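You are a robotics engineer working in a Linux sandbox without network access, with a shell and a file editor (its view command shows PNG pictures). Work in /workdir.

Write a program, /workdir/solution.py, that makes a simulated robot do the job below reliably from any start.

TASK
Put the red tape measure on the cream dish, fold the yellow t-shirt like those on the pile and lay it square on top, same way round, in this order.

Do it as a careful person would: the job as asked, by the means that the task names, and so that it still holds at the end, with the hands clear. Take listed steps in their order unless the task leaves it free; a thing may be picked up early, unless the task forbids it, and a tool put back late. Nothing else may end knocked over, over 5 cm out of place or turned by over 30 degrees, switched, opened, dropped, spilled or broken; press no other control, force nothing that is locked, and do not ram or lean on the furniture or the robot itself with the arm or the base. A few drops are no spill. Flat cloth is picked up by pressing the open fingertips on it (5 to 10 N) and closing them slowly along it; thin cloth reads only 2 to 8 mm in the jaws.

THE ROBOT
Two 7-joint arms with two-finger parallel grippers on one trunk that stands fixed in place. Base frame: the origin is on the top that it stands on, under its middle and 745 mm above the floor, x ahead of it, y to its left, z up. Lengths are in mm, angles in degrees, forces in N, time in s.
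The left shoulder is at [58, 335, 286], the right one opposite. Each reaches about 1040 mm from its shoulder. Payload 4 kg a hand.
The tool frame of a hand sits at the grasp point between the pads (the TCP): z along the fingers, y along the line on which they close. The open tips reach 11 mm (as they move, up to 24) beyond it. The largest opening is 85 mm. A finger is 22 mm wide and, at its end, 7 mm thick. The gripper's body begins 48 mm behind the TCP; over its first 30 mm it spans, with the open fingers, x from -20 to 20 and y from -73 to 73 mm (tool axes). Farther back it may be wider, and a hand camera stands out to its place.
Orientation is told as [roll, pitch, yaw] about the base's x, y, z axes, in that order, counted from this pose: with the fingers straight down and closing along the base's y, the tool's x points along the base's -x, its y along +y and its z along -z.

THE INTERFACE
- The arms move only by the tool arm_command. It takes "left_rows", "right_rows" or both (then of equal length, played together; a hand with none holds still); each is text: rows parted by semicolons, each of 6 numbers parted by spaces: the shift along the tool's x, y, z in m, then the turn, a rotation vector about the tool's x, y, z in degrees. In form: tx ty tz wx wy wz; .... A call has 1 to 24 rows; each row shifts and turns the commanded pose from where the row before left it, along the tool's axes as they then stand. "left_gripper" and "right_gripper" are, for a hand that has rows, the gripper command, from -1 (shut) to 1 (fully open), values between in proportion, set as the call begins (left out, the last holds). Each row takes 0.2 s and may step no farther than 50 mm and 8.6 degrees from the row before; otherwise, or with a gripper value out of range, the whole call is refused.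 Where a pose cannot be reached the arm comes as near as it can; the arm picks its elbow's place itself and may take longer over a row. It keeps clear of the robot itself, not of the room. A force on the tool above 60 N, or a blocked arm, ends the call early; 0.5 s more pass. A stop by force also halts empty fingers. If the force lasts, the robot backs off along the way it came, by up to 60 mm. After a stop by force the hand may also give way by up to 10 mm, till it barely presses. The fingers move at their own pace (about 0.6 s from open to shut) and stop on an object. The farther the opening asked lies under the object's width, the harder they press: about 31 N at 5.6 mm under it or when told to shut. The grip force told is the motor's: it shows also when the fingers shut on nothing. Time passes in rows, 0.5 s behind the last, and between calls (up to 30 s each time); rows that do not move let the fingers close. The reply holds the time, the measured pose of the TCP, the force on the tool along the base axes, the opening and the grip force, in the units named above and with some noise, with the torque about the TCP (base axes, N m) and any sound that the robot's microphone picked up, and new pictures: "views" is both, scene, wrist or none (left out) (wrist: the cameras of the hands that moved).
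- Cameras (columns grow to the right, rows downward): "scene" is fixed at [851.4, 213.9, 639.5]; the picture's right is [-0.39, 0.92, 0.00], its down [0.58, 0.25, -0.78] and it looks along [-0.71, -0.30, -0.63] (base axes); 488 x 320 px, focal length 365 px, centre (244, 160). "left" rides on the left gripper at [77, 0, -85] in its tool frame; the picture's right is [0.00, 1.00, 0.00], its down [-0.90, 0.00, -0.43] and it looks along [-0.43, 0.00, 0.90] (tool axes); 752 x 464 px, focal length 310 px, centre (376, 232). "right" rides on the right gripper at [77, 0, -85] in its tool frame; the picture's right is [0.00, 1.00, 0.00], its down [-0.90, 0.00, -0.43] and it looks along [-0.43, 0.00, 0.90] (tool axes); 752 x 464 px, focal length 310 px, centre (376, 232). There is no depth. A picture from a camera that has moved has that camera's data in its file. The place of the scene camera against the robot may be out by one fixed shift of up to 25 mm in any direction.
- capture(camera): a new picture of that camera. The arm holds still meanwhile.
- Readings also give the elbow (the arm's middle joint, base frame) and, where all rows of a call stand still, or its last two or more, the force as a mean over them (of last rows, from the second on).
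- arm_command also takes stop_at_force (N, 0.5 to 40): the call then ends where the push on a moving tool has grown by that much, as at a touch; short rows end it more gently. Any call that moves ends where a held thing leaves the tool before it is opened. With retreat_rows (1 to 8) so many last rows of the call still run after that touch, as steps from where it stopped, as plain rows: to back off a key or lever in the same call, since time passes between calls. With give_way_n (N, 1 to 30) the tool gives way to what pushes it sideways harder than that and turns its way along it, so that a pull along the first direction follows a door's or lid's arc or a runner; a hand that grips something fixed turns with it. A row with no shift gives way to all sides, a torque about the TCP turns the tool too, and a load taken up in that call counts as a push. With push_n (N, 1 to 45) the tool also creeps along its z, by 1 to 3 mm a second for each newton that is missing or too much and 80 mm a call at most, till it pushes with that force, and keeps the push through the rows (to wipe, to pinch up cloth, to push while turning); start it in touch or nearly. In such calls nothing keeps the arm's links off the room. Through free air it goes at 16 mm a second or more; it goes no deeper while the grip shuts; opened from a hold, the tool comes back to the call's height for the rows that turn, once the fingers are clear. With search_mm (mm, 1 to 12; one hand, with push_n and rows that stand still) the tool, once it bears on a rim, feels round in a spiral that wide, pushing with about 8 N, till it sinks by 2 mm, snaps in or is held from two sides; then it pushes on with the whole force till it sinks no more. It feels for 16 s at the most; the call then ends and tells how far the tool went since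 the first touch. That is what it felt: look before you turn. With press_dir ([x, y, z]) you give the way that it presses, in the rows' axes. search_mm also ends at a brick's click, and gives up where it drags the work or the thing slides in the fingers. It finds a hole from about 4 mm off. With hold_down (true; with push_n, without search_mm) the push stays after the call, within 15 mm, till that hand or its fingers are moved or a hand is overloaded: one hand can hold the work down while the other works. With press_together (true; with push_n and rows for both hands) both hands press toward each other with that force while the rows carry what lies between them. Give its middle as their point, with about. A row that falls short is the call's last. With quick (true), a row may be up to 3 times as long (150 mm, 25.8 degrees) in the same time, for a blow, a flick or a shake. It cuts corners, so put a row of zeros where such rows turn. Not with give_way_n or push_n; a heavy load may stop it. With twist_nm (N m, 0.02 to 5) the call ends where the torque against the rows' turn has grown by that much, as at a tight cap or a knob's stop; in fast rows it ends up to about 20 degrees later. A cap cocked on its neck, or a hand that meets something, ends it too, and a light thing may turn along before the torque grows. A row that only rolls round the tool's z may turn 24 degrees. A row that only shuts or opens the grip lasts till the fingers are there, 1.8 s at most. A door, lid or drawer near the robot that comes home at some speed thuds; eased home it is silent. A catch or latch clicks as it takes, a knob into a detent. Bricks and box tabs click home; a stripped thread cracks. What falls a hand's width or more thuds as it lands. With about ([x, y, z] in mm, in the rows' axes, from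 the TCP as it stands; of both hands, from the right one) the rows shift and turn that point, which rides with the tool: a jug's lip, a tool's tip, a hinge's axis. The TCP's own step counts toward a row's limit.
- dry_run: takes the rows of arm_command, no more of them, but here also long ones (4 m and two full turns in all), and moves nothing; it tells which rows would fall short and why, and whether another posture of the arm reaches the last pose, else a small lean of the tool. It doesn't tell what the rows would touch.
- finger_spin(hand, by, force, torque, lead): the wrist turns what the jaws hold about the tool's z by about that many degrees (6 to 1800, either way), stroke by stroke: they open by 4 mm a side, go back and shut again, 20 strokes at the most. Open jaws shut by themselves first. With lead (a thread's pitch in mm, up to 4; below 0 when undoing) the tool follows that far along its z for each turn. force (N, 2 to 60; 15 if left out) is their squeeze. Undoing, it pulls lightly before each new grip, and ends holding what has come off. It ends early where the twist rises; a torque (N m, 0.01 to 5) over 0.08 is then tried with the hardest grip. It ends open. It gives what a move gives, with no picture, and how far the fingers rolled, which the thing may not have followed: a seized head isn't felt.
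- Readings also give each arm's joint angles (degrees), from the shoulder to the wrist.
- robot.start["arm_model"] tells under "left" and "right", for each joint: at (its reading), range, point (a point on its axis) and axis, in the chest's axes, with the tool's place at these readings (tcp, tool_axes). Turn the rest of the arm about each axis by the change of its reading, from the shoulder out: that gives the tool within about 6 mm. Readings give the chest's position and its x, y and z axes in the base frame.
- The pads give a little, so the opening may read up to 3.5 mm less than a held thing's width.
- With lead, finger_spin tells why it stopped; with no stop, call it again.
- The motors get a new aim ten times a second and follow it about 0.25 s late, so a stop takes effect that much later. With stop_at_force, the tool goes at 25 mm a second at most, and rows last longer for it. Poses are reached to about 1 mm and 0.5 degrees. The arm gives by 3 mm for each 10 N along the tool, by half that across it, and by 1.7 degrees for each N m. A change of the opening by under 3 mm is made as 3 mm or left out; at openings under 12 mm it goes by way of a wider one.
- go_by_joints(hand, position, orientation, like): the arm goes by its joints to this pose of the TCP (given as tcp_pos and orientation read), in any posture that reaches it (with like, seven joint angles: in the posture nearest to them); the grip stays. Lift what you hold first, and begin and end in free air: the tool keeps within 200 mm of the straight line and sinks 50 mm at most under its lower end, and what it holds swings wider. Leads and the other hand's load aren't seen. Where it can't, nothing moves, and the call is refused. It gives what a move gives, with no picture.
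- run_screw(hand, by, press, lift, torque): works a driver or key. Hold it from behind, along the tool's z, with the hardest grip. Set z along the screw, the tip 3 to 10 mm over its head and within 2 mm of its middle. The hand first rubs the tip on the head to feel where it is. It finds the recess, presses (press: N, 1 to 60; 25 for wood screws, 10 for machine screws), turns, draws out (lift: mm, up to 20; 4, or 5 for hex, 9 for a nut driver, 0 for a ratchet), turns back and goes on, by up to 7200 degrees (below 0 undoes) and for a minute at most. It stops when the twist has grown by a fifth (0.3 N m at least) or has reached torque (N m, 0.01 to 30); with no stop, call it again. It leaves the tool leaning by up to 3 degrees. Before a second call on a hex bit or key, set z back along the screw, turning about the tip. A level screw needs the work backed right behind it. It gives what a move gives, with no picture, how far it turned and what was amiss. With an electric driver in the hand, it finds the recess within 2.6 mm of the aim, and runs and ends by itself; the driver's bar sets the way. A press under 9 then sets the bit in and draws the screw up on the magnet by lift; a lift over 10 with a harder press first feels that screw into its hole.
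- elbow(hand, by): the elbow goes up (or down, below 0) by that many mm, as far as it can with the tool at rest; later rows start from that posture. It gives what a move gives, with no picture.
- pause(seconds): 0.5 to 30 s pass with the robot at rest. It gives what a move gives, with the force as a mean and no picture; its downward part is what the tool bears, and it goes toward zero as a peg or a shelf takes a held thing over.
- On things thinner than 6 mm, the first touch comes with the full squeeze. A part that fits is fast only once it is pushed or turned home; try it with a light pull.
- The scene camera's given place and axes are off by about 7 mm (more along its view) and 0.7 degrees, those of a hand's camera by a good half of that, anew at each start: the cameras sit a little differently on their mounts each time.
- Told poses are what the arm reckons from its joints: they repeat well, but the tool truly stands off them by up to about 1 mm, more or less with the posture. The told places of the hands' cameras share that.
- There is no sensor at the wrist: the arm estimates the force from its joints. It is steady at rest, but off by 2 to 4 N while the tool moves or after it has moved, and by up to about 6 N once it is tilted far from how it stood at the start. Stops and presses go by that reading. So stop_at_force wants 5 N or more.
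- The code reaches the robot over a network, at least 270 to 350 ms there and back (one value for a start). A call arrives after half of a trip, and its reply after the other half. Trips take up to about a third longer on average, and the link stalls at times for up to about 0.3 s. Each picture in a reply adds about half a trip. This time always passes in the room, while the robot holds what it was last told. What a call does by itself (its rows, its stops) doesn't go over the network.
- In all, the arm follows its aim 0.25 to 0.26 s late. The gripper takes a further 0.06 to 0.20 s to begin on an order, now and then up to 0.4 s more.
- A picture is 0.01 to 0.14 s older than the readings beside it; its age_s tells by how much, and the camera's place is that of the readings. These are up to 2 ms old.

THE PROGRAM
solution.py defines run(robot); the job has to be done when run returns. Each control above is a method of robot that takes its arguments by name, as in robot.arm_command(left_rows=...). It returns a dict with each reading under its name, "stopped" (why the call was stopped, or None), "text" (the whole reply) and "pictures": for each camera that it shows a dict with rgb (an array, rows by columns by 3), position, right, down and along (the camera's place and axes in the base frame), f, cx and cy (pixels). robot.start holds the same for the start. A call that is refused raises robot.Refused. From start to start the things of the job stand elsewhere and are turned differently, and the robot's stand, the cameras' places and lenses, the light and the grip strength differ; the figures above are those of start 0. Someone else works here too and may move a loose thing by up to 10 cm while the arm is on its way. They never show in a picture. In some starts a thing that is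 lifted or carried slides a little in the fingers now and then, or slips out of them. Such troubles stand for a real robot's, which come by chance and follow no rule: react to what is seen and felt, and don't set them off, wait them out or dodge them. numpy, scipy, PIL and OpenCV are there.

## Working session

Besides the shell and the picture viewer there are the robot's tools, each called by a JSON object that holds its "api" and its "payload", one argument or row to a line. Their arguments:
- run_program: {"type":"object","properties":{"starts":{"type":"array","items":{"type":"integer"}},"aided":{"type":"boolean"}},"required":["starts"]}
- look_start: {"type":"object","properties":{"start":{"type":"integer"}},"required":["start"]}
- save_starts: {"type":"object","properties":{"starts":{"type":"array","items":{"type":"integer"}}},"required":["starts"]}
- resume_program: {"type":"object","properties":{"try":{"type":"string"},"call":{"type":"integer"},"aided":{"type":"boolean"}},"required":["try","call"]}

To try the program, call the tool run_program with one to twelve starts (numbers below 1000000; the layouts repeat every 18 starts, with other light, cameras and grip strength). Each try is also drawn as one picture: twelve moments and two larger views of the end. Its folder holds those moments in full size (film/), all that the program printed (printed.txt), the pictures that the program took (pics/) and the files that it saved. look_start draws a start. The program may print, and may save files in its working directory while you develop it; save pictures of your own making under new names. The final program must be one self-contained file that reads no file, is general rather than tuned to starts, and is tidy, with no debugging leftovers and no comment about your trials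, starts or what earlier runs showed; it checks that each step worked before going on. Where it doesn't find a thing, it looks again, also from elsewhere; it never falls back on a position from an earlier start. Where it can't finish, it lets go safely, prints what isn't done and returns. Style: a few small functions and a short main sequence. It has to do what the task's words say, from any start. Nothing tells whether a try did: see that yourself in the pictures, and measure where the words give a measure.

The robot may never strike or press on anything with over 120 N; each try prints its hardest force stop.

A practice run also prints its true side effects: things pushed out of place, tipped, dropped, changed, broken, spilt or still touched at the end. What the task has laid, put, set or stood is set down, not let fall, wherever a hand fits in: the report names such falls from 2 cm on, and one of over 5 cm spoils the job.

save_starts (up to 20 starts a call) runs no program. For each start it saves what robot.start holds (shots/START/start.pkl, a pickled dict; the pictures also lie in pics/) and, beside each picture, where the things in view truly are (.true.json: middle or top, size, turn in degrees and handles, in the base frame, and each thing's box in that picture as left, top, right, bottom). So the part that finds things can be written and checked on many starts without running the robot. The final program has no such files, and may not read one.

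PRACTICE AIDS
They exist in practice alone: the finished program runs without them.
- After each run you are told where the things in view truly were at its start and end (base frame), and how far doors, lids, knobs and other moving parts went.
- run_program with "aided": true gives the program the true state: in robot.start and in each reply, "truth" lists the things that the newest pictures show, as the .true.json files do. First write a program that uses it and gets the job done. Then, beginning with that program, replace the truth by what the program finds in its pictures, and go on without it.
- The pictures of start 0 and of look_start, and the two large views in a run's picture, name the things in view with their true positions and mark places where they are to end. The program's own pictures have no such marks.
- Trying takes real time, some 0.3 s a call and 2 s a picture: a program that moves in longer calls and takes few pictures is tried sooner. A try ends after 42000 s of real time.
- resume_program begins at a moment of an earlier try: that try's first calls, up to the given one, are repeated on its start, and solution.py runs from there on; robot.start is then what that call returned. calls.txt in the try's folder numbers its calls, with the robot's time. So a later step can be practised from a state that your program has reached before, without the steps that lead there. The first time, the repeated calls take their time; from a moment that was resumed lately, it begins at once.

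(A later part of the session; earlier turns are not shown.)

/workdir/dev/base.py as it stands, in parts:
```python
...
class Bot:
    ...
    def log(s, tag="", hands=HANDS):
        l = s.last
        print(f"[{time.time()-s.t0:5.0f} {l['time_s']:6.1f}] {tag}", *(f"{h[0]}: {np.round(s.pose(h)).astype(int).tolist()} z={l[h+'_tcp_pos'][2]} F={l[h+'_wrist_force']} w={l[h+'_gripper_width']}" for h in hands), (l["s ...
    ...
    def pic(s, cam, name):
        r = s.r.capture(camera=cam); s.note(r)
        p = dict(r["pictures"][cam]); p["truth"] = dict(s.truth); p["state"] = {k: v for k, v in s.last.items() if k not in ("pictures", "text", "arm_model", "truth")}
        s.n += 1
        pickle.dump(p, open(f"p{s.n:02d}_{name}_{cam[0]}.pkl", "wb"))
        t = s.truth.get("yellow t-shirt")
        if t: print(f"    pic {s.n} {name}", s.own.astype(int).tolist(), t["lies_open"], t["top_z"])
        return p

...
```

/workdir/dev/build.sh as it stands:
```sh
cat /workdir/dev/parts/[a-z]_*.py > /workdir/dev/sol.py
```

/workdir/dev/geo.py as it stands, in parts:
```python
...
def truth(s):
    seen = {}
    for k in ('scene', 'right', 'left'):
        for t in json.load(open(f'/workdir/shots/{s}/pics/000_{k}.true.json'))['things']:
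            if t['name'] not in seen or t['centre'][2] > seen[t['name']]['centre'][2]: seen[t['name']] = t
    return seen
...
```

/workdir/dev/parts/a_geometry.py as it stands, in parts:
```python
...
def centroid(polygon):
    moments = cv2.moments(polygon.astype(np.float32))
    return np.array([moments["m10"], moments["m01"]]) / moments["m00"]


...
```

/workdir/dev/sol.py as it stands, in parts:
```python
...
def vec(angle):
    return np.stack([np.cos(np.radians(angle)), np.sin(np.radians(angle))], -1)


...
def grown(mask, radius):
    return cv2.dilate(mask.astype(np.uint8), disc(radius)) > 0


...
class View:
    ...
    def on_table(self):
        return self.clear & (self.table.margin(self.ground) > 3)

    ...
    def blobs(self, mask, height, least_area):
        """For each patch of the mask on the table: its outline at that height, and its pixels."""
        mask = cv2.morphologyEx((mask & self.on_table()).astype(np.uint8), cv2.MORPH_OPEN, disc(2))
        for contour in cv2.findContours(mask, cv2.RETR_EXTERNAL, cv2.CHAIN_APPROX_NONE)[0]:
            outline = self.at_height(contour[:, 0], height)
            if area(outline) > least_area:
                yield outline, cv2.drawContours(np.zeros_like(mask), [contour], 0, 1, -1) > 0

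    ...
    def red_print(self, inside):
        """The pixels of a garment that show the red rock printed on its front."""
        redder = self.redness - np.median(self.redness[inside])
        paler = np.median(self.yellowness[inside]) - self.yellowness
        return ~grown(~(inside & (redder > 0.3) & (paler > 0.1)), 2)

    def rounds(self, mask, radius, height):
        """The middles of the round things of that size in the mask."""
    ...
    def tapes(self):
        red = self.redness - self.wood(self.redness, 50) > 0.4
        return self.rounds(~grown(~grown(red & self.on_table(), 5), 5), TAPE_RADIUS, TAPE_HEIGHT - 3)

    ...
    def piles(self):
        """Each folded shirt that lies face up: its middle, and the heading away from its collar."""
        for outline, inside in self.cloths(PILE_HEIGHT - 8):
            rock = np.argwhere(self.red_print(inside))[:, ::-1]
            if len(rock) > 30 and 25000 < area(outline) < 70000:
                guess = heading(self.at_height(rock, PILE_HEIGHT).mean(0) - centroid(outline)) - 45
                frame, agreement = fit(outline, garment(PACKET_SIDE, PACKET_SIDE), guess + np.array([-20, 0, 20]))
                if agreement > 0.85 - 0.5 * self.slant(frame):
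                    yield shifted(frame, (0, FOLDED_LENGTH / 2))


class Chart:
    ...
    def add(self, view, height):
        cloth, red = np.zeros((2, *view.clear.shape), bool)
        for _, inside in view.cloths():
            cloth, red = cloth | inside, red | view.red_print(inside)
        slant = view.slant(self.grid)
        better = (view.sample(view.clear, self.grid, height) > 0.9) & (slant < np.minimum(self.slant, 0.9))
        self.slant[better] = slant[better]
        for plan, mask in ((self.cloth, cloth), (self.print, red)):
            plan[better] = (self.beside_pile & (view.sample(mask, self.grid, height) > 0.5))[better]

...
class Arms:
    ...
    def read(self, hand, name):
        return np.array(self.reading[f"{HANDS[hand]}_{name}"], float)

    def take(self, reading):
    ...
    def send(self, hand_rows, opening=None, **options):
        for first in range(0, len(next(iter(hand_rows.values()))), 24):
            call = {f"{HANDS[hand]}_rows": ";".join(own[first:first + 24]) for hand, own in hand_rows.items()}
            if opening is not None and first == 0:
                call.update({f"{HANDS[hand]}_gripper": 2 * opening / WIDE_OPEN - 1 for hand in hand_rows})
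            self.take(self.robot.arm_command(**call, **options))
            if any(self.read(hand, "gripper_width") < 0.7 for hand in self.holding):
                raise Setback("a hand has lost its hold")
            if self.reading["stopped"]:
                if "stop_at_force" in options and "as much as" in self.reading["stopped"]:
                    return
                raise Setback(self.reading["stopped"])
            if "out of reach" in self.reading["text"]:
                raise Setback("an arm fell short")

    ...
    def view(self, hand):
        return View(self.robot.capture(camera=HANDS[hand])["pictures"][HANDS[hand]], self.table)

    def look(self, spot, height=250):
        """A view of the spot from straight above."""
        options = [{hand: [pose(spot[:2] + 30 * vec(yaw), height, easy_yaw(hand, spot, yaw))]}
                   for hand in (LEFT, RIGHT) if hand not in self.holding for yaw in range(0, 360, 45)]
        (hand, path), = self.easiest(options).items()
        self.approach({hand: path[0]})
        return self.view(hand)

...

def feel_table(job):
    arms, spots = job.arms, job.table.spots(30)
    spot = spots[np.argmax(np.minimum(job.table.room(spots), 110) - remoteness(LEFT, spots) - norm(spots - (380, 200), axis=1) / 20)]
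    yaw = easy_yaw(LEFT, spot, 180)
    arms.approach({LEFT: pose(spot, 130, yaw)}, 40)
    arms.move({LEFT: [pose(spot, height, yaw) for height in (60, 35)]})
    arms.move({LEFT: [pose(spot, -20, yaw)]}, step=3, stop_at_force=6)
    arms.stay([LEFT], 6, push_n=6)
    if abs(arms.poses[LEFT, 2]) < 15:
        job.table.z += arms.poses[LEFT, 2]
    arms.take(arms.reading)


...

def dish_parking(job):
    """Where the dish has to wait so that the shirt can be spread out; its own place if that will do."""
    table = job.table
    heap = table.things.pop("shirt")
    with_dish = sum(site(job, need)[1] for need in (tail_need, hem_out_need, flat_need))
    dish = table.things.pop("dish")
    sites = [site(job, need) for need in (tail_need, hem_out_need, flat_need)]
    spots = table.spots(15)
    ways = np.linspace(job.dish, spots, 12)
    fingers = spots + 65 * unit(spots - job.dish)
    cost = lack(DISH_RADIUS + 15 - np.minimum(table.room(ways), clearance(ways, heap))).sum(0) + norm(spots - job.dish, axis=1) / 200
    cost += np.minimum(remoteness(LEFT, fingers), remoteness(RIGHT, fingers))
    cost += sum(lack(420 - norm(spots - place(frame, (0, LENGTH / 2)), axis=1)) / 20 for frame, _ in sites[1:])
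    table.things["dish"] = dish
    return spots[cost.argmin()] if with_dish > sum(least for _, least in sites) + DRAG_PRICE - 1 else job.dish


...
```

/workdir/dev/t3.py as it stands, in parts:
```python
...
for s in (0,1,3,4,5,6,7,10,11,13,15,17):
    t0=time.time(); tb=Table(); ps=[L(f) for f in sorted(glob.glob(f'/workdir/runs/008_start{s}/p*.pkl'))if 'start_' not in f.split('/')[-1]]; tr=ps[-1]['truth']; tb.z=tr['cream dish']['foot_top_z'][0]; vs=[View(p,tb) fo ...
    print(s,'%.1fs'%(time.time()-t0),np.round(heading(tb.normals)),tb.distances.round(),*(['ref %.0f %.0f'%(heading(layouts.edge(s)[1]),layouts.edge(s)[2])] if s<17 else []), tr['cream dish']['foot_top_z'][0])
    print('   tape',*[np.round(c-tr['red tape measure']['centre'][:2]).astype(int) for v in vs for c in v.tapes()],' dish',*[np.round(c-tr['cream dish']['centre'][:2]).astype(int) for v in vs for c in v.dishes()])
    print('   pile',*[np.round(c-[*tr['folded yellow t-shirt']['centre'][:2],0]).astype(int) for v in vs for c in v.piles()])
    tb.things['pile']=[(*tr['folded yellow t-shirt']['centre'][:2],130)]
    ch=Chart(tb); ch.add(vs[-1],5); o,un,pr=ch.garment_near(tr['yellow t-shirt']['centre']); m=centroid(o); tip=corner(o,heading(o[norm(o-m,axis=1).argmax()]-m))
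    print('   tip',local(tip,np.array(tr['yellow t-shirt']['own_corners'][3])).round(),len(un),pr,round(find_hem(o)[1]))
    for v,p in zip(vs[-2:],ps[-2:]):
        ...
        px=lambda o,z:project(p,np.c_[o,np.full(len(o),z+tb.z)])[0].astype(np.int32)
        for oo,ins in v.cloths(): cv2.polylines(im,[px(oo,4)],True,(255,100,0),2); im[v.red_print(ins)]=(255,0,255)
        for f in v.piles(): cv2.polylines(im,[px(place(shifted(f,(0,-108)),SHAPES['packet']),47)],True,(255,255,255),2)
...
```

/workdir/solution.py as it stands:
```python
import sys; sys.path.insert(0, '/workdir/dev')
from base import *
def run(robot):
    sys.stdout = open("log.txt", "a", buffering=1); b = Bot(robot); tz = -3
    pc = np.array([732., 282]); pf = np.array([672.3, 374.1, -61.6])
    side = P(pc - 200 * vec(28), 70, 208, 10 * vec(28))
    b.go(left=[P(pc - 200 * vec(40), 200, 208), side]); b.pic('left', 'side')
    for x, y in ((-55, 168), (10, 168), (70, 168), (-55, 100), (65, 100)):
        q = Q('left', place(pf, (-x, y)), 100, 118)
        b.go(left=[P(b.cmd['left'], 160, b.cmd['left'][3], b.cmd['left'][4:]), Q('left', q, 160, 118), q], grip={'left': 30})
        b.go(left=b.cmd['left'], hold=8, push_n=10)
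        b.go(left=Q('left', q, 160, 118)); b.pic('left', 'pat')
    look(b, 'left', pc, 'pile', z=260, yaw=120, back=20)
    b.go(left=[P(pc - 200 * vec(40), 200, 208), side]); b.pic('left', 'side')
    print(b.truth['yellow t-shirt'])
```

View /workdir/dev/v.png

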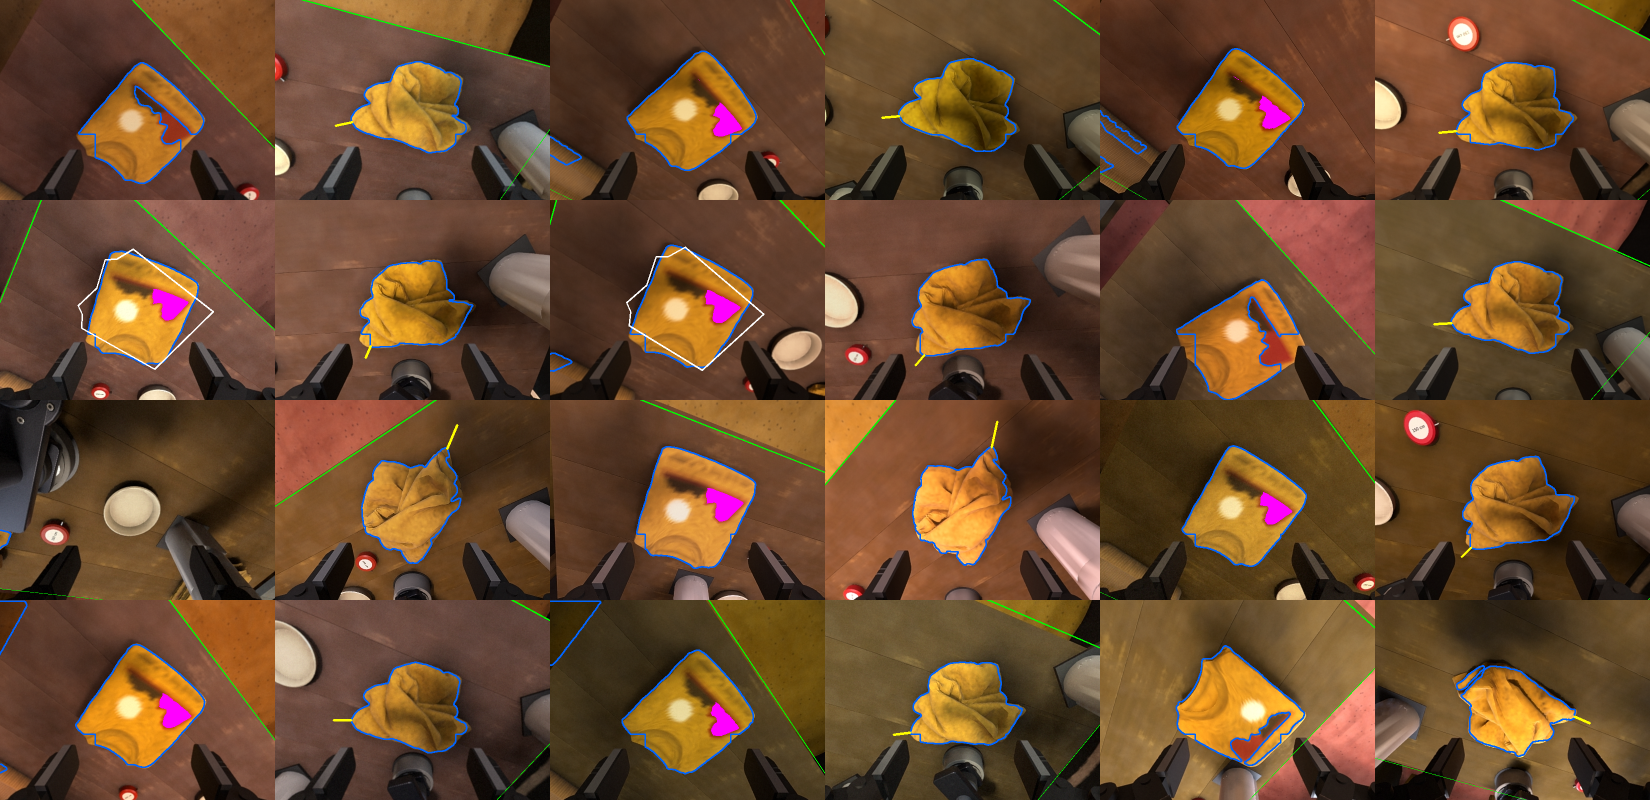

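```bash
cd /workdir && cat > dev/ed.py <<'EOF'
import glob
def ed(old, new, count=1):
    hits=[f for f in glob.glob('/workdir/dev/parts/*.py') if old in open(f).read()]
    assert len(hits)==1 and open(hits[0]).read().count(old)==count, (hits, old[:70])
    s=open(hits[0]).read(); open(hits[0],'w').write(s.replace(old,new))
def redef(name, new):
    """replace a whole def/class (at whatever indent) by new text"""
    import re
    hits=[]
    for f in glob.glob('/workdir/dev/parts/*.py'):
        s=open(f).read()
        for m in re.finditer(r'^( *)(def|class) %s\b.*\n(?:\n*\1 +.*\n)*'%name,s,re.M): hits.append((f,s,m))
    assert len(hits)==1,(name,len(hits))
    f,s,m=hits[0]; new=new.lstrip('\n'); rest=s[m.end():]
    open(f,'w').write(s[:m.start()]+new+(rest if new else rest.lstrip('\n')))
EOF
cd dev && python3 - <<'EOF'
from ed import *
redef('cloths','''
    def red(self):
        """The pixels of the tape measure, and of the red rock printed on the shirts' fronts."""
        return ~grown(self.redness - self.wood(self.redness, 50) < 0.4, 1) & self.on_table()

    def cloths(self, height=4):
        """The yellow garments, as blobs."""
        level, red = self.cloth - self.wood(self.cloth, 12), grown(self.red(), 4)
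        for _, inside in self.blobs((level > 0.55) & (self.yellowness > 0.55), height, 2500):
            around = grown(inside, 3)
            ring = grown(inside, 14) & ~around & self.on_table()
            wood = np.median(level[ring]) if ring.any() else 0
            cut = wood + min((np.median(level[inside]) - wood) / 2, 0.7)
            yellow = self.yellowness > 0.6 * np.median(self.yellowness[inside])
            hull = cv2.fillConvexPoly(np.zeros(inside.shape, np.uint8), cv2.convexHull(cv2.findNonZero(inside.astype(np.uint8))), 1)
            yield from self.blobs(around & yellow & (level > cut) | red & (hull > 0), height, 2500)
''')
redef('red_print','')
ed('''        red = self.redness - self.wood(self.redness, 50) > 0.4
        return self.rounds(~grown(~grown(red & self.on_table(), 5), 5)''','''        return self.rounds(~grown(~grown(self.red(), 5), 5)''')
ed("~grown(self.redness - self.wood(self.redness, 50) < 0.4, 1) & self.on_table()","(self.redness - self.wood(self.redness, 50) > 0.4) & (self.redness > self.yellowness) & self.on_table()")
ed("self.red_print(inside))[:","self.red() & inside)[:")
ed("centroid(outline)) - 45","centroid(outline)) + 45")
ed('''        cloth, red = np.zeros((2, *view.clear.shape), bool)
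        for _, inside in view.cloths():
            cloth, red = cloth | inside, red | view.red_print(inside)
''','''        cloth = np.zeros_like(view.clear)
        for _, inside in view.cloths():
            cloth |= inside
''')
ed("(self.print, red))","(self.print, cloth & view.red()))")
ed("spot[:2] + 30 * vec(yaw)","spot[:2] + 15 * vec(yaw)")
ed("def look(self, spot, height=250)","def look(self, spot, height=290)")
EOF
cd .. && bash dev/build.sh && sed -i 's/v.red_print(ins)/v.red()/' dev/t3.py && sed -i 's/ch.add(vs\[-1\],5);/[ch.add(v,5) for v in vs];/' dev/t3.py && python3 dev/t3.py | grep -v ref | cut -c1-90
```

```text
   tape [3 4] [-2  5] [3 4]  dish [0 8] [-7 -1] [-3  7] [ 1 -8] [-2  3] [-5  2]
   pile [ -8   6 -42] [ -5  -4 -42] [-14 -13 -47] [ -8  -2 -43]
   tip [  7. -44.] 0 False 23
   tape [-6  9] [ 8 19] [ -1 -12] [-9  5] [-7  4]  dish [-3  7] [-9 -4] [  4 -10] [ 1 -2] 
   pile [ -9   9 -53] [ -2  -3 -52] [ -7   1 -55] [-11  -4 -53]
   tip [  4. -40.] 0 False 22
   tape [-8  2] [-3 -5] [-6 -1]  dish [-3  4] [-7 -3] [-2  5] [ 1 -7] [2 5] [-2 -1] [-3  1
   pile
   tip [ -21. -230.] 0 False 23
   tape [0 0] [1 0] [2 4] [ 0 -1] [19 -4]  dish [2 0] [-1  0] [ 1 -2] [ 7 -2] [ 0 -1]
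   pile [ -8  -3 -20] [-11   0 -19] [  0  -4 -21]
   tip [ 12. -41.] 0 False 24
   tape [4 2] [-1 -3] [0 7] [8 0]  dish [2 5] [-5  4] [-5  1] [-1  8] [1 3] [4 0] [1 9]
   pile
   tip [  5. -58.] 0 False 21
   tape [6 1] [ -1 -10] [-1  3] [1 7] [4 3]  dish [0 0] [-2 -1] [ 1 -3] [-1 -3]
   pile [ -7   1 -62] [ -5   2 -61] [ -6  -4 -62]
   tip [ 10. -46.] 0 False 22
   tape [1 0] [1 2]  dish [-5 -3] [ 1 -3] [1 0]
   pile [ 5 -5  9]
   tip [ 14. -37.] 0 False 28
   tape [-5 -7] [ 9 -6] [ 3 -8] [8 1] [ 0 -6] [-1  1]  dish [-10  -4] [-4 -7] [ 0 -1] [354
   pile [ -3 -15   2] [ 0 -6 -2] [ 1 -2 -1] [ 2 -7 -1]
   tip [ 12. -45.] 0 False 25
   tape [-1  0] [ 2 11] [ 3 -8] [0 9] [-2  3] [4 6]  dish [-3  3] [-1 -6] [ 0 10] [ 8 -2] 
   pile [ -7  -3 -28] [  5  -4 -28] [  0  -7 -29]
   tip [ 10. -48.] 0 False 23
   tape [-1 -3] [-3  5] [-2  5] [9 2]  dish [2 0] [-1 -2] [-3 -1] [-1  3] [2 1] [-1  1]
   pile [ -6  -6 -32]
   tip [ -3. -35.] 0 False 25
   tape [2 2] [1 3] [ 5 -8] [0 1] [  5 -14] [1 4] [ 3 -5]  dish [-1  2] [-3 -1]
   pile
   tip [ 10. -40.] 13 False 23
17 1.8s [   6.   96. -174.  -84.] [665. 439.  48. 787.] -2.0
   tape [11  1] [ 3 -5]  dish [-1  2] [4 2] [-2 -2] [5 0]
   pile [ 15   6 182] [  8  -2 181]
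   tip [  5. -38.] 0 False 30
```

View /workdir/dev/v.png

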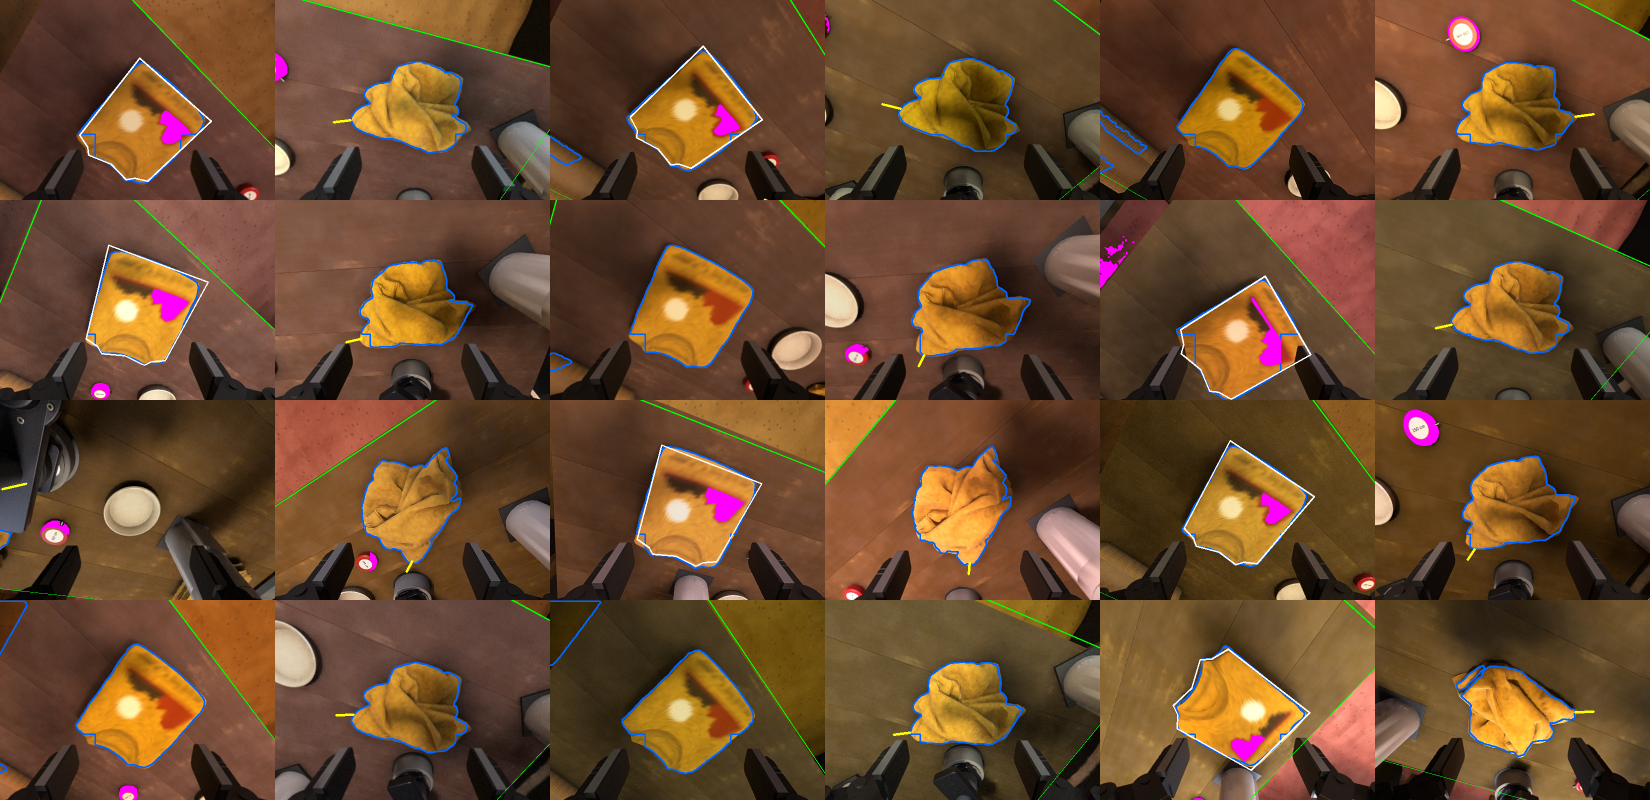

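```bash
cd /workdir/dev && python3 - <<'EOF'
from ed import *
ed("        return (self.redness - self.wood(self.redness, 50) > 0.4) & (self.redness > self.yellowness) & self.on_table()",
"""        redder, yellower = (image - self.wood(image, 30) for image in (self.redness, self.yellowness))
        return (redder > np.maximum(0.4, yellower / 2)) & self.on_table()""")
EOF
cd .. && bash dev/build.sh && python3 dev/t3.py | grep -v -e ref -e tip | cut -c1-70; ls runs/008_start0/pics | head -4; cat runs/008_start0/pics/$(ls runs/008_start0/pics | grep json | head -1) | tr -d ' \n' | cut -c1-500; head -3 runs/008_start0/calls.txt | cut -c1-200; du -sh runs; df -h . | tail -1
cat > dev/hook.py <<'EOF'
# dev wrapper: logs calls and steps to log.txt, pickles job state (s<call>.pkl) at step boundaries
import sys, time, pickle, traceback, functools, os
import numpy as np
I=lambda a:np.round(np.asarray(a,float)).astype(int).tolist()
class Stop(BaseException): pass
class Spy:
    def __init__(s,r,G,n=0): s.r=r; s.start=r.start; s.Refused=r.Refused; s.n=n; s.t0=time.time(); s.G=G; s.truth={}; s.note(r.start); s.time=0; s.npic=0
    def note(s,r):
        new={}
        for t in r.get('truth') or []:
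            if t['name'] not in new or t['centre'][2]>new[t['name']]['centre'][2]: new[t['name']]=t
        s.truth.update(new)
    def __getattr__(s,name):
        def call(**kw):
            try: r=getattr(s.r,name)(**kw)
            except s.Refused as e: print('REFUSED',name,e); raise
            s.n+=1; s.note(r); s.time=r.get('time_s',s.time)
            if name=='capture':
                s.npic+=1; print(f"  {s.n} pic#{s.npic} {kw['camera']}"); return r
            hs=[h for h in ('left','right') if h+'_rows' in kw or kw.get('hand')==h]
            print(f"  {s.n} t={r['time_s']:.0f}",'' if name=='arm_command' else name,*(f"{h[0]}:{I(r[h+'_tcp_pos'])}{I(r[h+'_orientation'])} F{I(r[h+'_wrist_force'])} w{r[h+'_gripper_width']}".replace(', ',',') for h in hs),*(k for k in kw if k in('push_n','stop_at_force')),('STOP '+r['stopped'][:170]) if r['stopped'] else '',*('NOTE '+t[:260] for t in r['text'].split('\n') if 'reach' in t or 'sound' in t or 'heard' in t))
            return r
        return call
def state(job):
    d={k:v for k,v in vars(job).items() if k not in('arms','views','table','shirt')}
    return dict(job=d,table=dict(vars(job.table)),shirt=tuple(job.shirt) if job.shirt else None,truth=getattr(job.arms.robot,'truth',{}))
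def restore(G,job,st):
    vars(job).update(st['job']); vars(job.table).update(st['table']); job.shirt=G['Shirt'](*st['shirt']) if st['shirt'] else None
def instrument(G,save=True):
    def trace(name,after=None):
        f=G[name]
        @functools.wraps(f)
        def g(*a,**k):
            job=a[0]; r=job.arms.robot
            if not after:
                print(f'== {name} call {r.n} t={r.time:.0f} real={time.time()-r.t0:.0f}')
                if save: pickle.dump(state(job),open(f's{r.n:03d}_{name}.pkl','wb'))
                if G.get('_stop') and G['_stop'](name,job): raise Stop()
            out=f(*a,**k)
            if after: after(job,out,a)
            return out
        G[name]=g
    def exam(job,out,a):
        r=job.arms.robot; t=r.truth.get('yellow t-shirt',{}); sh=job.shirt
        ag=G['fit'](sh.outline,G['SHAPES'][sh.stage],[sh.frame[2]])[1] if sh.stage in G['SHAPES'] else 0
        print('-> shirt',sh.stage,I(sh.frame),'agree %.2f hem %.1f area %.0f'%(ag,G['find_hem'](sh.outline)[1],G['area'](sh.outline)/1000),'open',t.get('lies_open'),'pic#%d'%r.npic)
        if save: pickle.dump(dict(state(job),npic=r.npic),open(f'e{r.n:03d}.pkl','wb'))
    for n in G['_steps']:
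        if n in G: trace(n)
    trace('examine',exam)
    trace('site',lambda job,out,a:print('-> site',a[1].__name__,I(out[0]),'%.1f'%out[1]))
    trace('feel_table',lambda job,out,a:print('-> table z %.1f'%job.table.z,I(G['heading'](job.table.normals)),I(job.table.distances),job.arms.robot.truth.get('cream dish',{}).get('foot_top_z')))
    def loc(job,out,a):
        t=job.arms.robot.truth.get({'d':'cream dish','p':'folded yellow t-shirt','t':'red tape measure'}[a[2][0]])
        print('-> found',a[2],I(out),'err',t and I(out[:2]-t['centre'][:2]))
    trace('locate',loc)
    trace('dish_parking',lambda job,out,a:print('-> parking',I(job.dish),I(out)))
STEPS='survey move_tape slide_dish unfold lay_by_sleeves lay_flat make_room fold_side fold_in_half lay_on_pile tidy_pile'.split()
def wrap(G,stop=None,resume=None,limit=900):
    main=G['run']; G['_steps']=STEPS; G['_stop']=lambda n,job:(job.arms.robot.time>limit and not job.arms.holding) or (stop and stop(n,job))
    def run(robot):
        out=sys.stdout; sys.stdout=open('log.txt','a',buffering=1); instrument(G)
        try:
            if resume:
                path,f=resume; job=G['Job'](Spy(robot,G,int(os.path.basename(path)[1:4]))); restore(G,job,pickle.load(open(path,'rb'))); job.arms.take(robot.start); f(job)
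            else: main(Spy(robot,G))
        except Stop: print('STOPPED BY HOOK')
        except Exception: print('CRASH',traceback.format_exc())
        print('END'); sys.stdout=out
    return run
EOF
cat > dev/mk.sh <<'EOF'
# mk.sh 'args for hook.wrap' -> solution.py with dev wrapper
bash /workdir/dev/build.sh; cp /workdir/dev/sol.py /workdir/solution.py
printf '\n\nimport sys; sys.path.insert(0, "/workdir/dev"); import hook\n%s\nrun = hook.wrap(globals(), %s)\n' "$2" "$1" >> /workdir/solution.py
EOF
bash dev/mk.sh 'stop=lambda n, job: n == "unfold", limit=400'; python3 -c "import solution"; python3 -m pyflakes dev/sol.py 2>&1 | head
```

```text
   tape [-4  5] [3 4] [-2  5] [3 4]  dish [0 8] [-7 -1] [-3  7] [ 1 -8
   pile [ -8   6 -42] [ -5  -4 -42] [-13 -12 -46] [ -8  -2 -43]
   tape [-6  9] [ 7 18] [ -1 -11] [-9  5] [-7  4]  dish [-3  7] [-9 -4
   pile [ -9   9 -53] [ -2  -3 -52] [ -7   1 -55] [-11  -4 -53]
   tape [-8  0] [ 0 -9] [-3 -5] [-6 -1]  dish [-3  4] [-7 -3] [-2  5] 
   pile [-16 -17 -41]
   tape [0 0] [1 0] [2 4] [ 0 -1] [17 -4]  dish [2 0] [-1  0] [ 1 -2] 
   pile [ -8  -3 -20] [-11   0 -19] [  0  -4 -21]
   tape [4 2] [-2  0] [0 7] [8 0]  dish [2 5] [-5  4] [-5  1] [-1  8] 
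   pile [  3  -3 -31] [  0   5 -29] [ -8   2 -30] [  2  -1 -31]
   tape [6 1] [ -1 -10] [-2  3] [1 5] [4 3]  dish [0 0] [-2 -1] [ 1 -3
   pile [ -7   1 -62] [-477 -392   94] [-476 -396  103] [ -9   2 -59] 
   tape [1 0] [1 2]  dish [-5 -3] [ 1 -3] [1 0]
   pile [ 5 -5  9]
   tape [-5 -7] [ 9 -6] [ 3 -8] [8 1] [ 0 -6] [-1  1]  dish [-10  -4] 
   pile [ -3 -15   2] [ 0 -6 -2] [ 1 -2 -1] [ 2 -7 -1]
   tape [-1  0] [ 2 11] [ 3 -8] [0 9] [-2  3] [4 6]  dish [-3  3] [-1 
   pile [ -7  -3 -28] [  5  -4 -28] [  0  -7 -29]
   tape [-1 -3] [-3  5] [-2  5] [9 2]  dish [2 0] [-1 -2] [-3 -1] [-1 
   pile [ -6  -6 -32] [ -9   5 -32] [ -1  -2 -33]
   tape [2 2] [1 3] [ 5 -8] [0 1] [  5 -14] [1 4] [ 3 -5]  dish [-1  2
   pile [ -1   1 -46] [ -3   1 -46] [ -4  -1 -47]
17 1.9s [   6.   96. -174.  -84.] [665. 439.  48. 787.] -2.0
   tape [11  1] [ 3 -5]  dish [-1  2] [4 2] [-2 -2] [5 0]
   pile [ 15   6 182] [  8  -2 181]
000_left.json
000_left.png
000_right.json
000_right.png
{"position":[418.1,225.0,357.1],"right":[-0.0033,1.0,-0.0001],"down":[0.9017,0.003,0.4323],"along":[0.4323,0.0013,-0.9017],"f":310.4,"cx":376.0,"cy":232.0,"age_s":0.021}
1 2.9 s arm_command
2 3.3 s capture
3 3.8 s capture
698M	runs
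/dev/vda        252G  2.2G   80G   3% /
python3.13: No module named pyflakes
```

{"api": "run_program", "payload": {
  "starts": [3,7],
  "aided": true
}}

```text
start 3: the program ran to its end; ended at 82 s after 34 calls; force stops 0; side effects: none; picture: runs/023_start3/film.png
truly, at the start (base frame, mm): red tape measure middle [372.0, -95.0, 8.0], turned 83.0 degrees; cream dish middle [353.0, 138.0, 10.0], turned 109.0 degrees; yellow t-shirt middle [199.0, -105.0, 24.0], its own corners (two of the hem, then the upper outer ends) [[193.0, -88.0, -1.0], [170.0, -150.0, -1.0], [156.0, -190.0, 3.0], [214.0, -8.0, -1.0]], the middle of its top edge [111.0, -179.0, -1.0], 24% lying open; folded yellow t-shirt middle [557.0, 324.0, 46.0]; folded yellow t-shirt middle [553.0, 329.0, 27.0]; folded yellow t-shirt middle [555.0, 321.0, 7.0]
truly, at the end (base frame, mm): red tape measure middle [372.0, -95.0, 8.0], turned 83.0 degrees; cream dish middle [353.0, 138.0, 10.0], turned 109.0 degrees; yellow t-shirt middle [199.0, -105.0, 24.0], its own corners (two of the hem, then the upper outer ends) [[193.0, -88.0, -1.0], [170.0, -150.0, -1.0], [156.0, -190.0, 3.0], [214.0, -8.0, -1.0]], the middle of its top edge [111.0, -179.0, -1.0], 24% lying open

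start 7: the program ran to its end; ended at 37 s after 17 calls; force stops 0; side effects: none; picture: runs/023_start7/film.png
truly, at the start (base frame, mm): red tape measure middle [139.0, 54.0, 8.0], turned 175.0 degrees; cream dish middle [38.0, 175.0, 10.0], turned -84.0 degrees; yellow t-shirt middle [206.0, -114.0, 24.0], its own corners (two of the hem, then the upper outer ends) [[187.0, -113.0, 0.0], [237.0, -158.0, 0.0], [268.0, -186.0, 4.0], [120.0, -65.0, -1.0]], the middle of its top edge [241.0, -224.0, 0.0], 24% lying open
truly, at the end (base frame, mm): red tape measure middle [139.0, 54.0, 8.0], turned 175.0 degrees; cream dish middle [38.0, 175.0, 10.0], turned -84.0 degrees; yellow t-shirt middle [206.0, -114.0, 24.0], its own corners (two of the hem, then the upper outer ends) [[187.0, -113.0, 0.0], [237.0, -158.0, 0.0], [268.0, -186.0, 4.0], [120.0, -65.0, -1.0]], the middle of its top edge [241.0, -224.0, 0.0], 24% lying open; folded yellow t-shirt middle [194.0, 525.0, 47.0]; folded yellow t-shirt middle [187.0, 525.0, 27.0]; folded yellow t-shirt middle [195.0, 521.0, 8.0]
```

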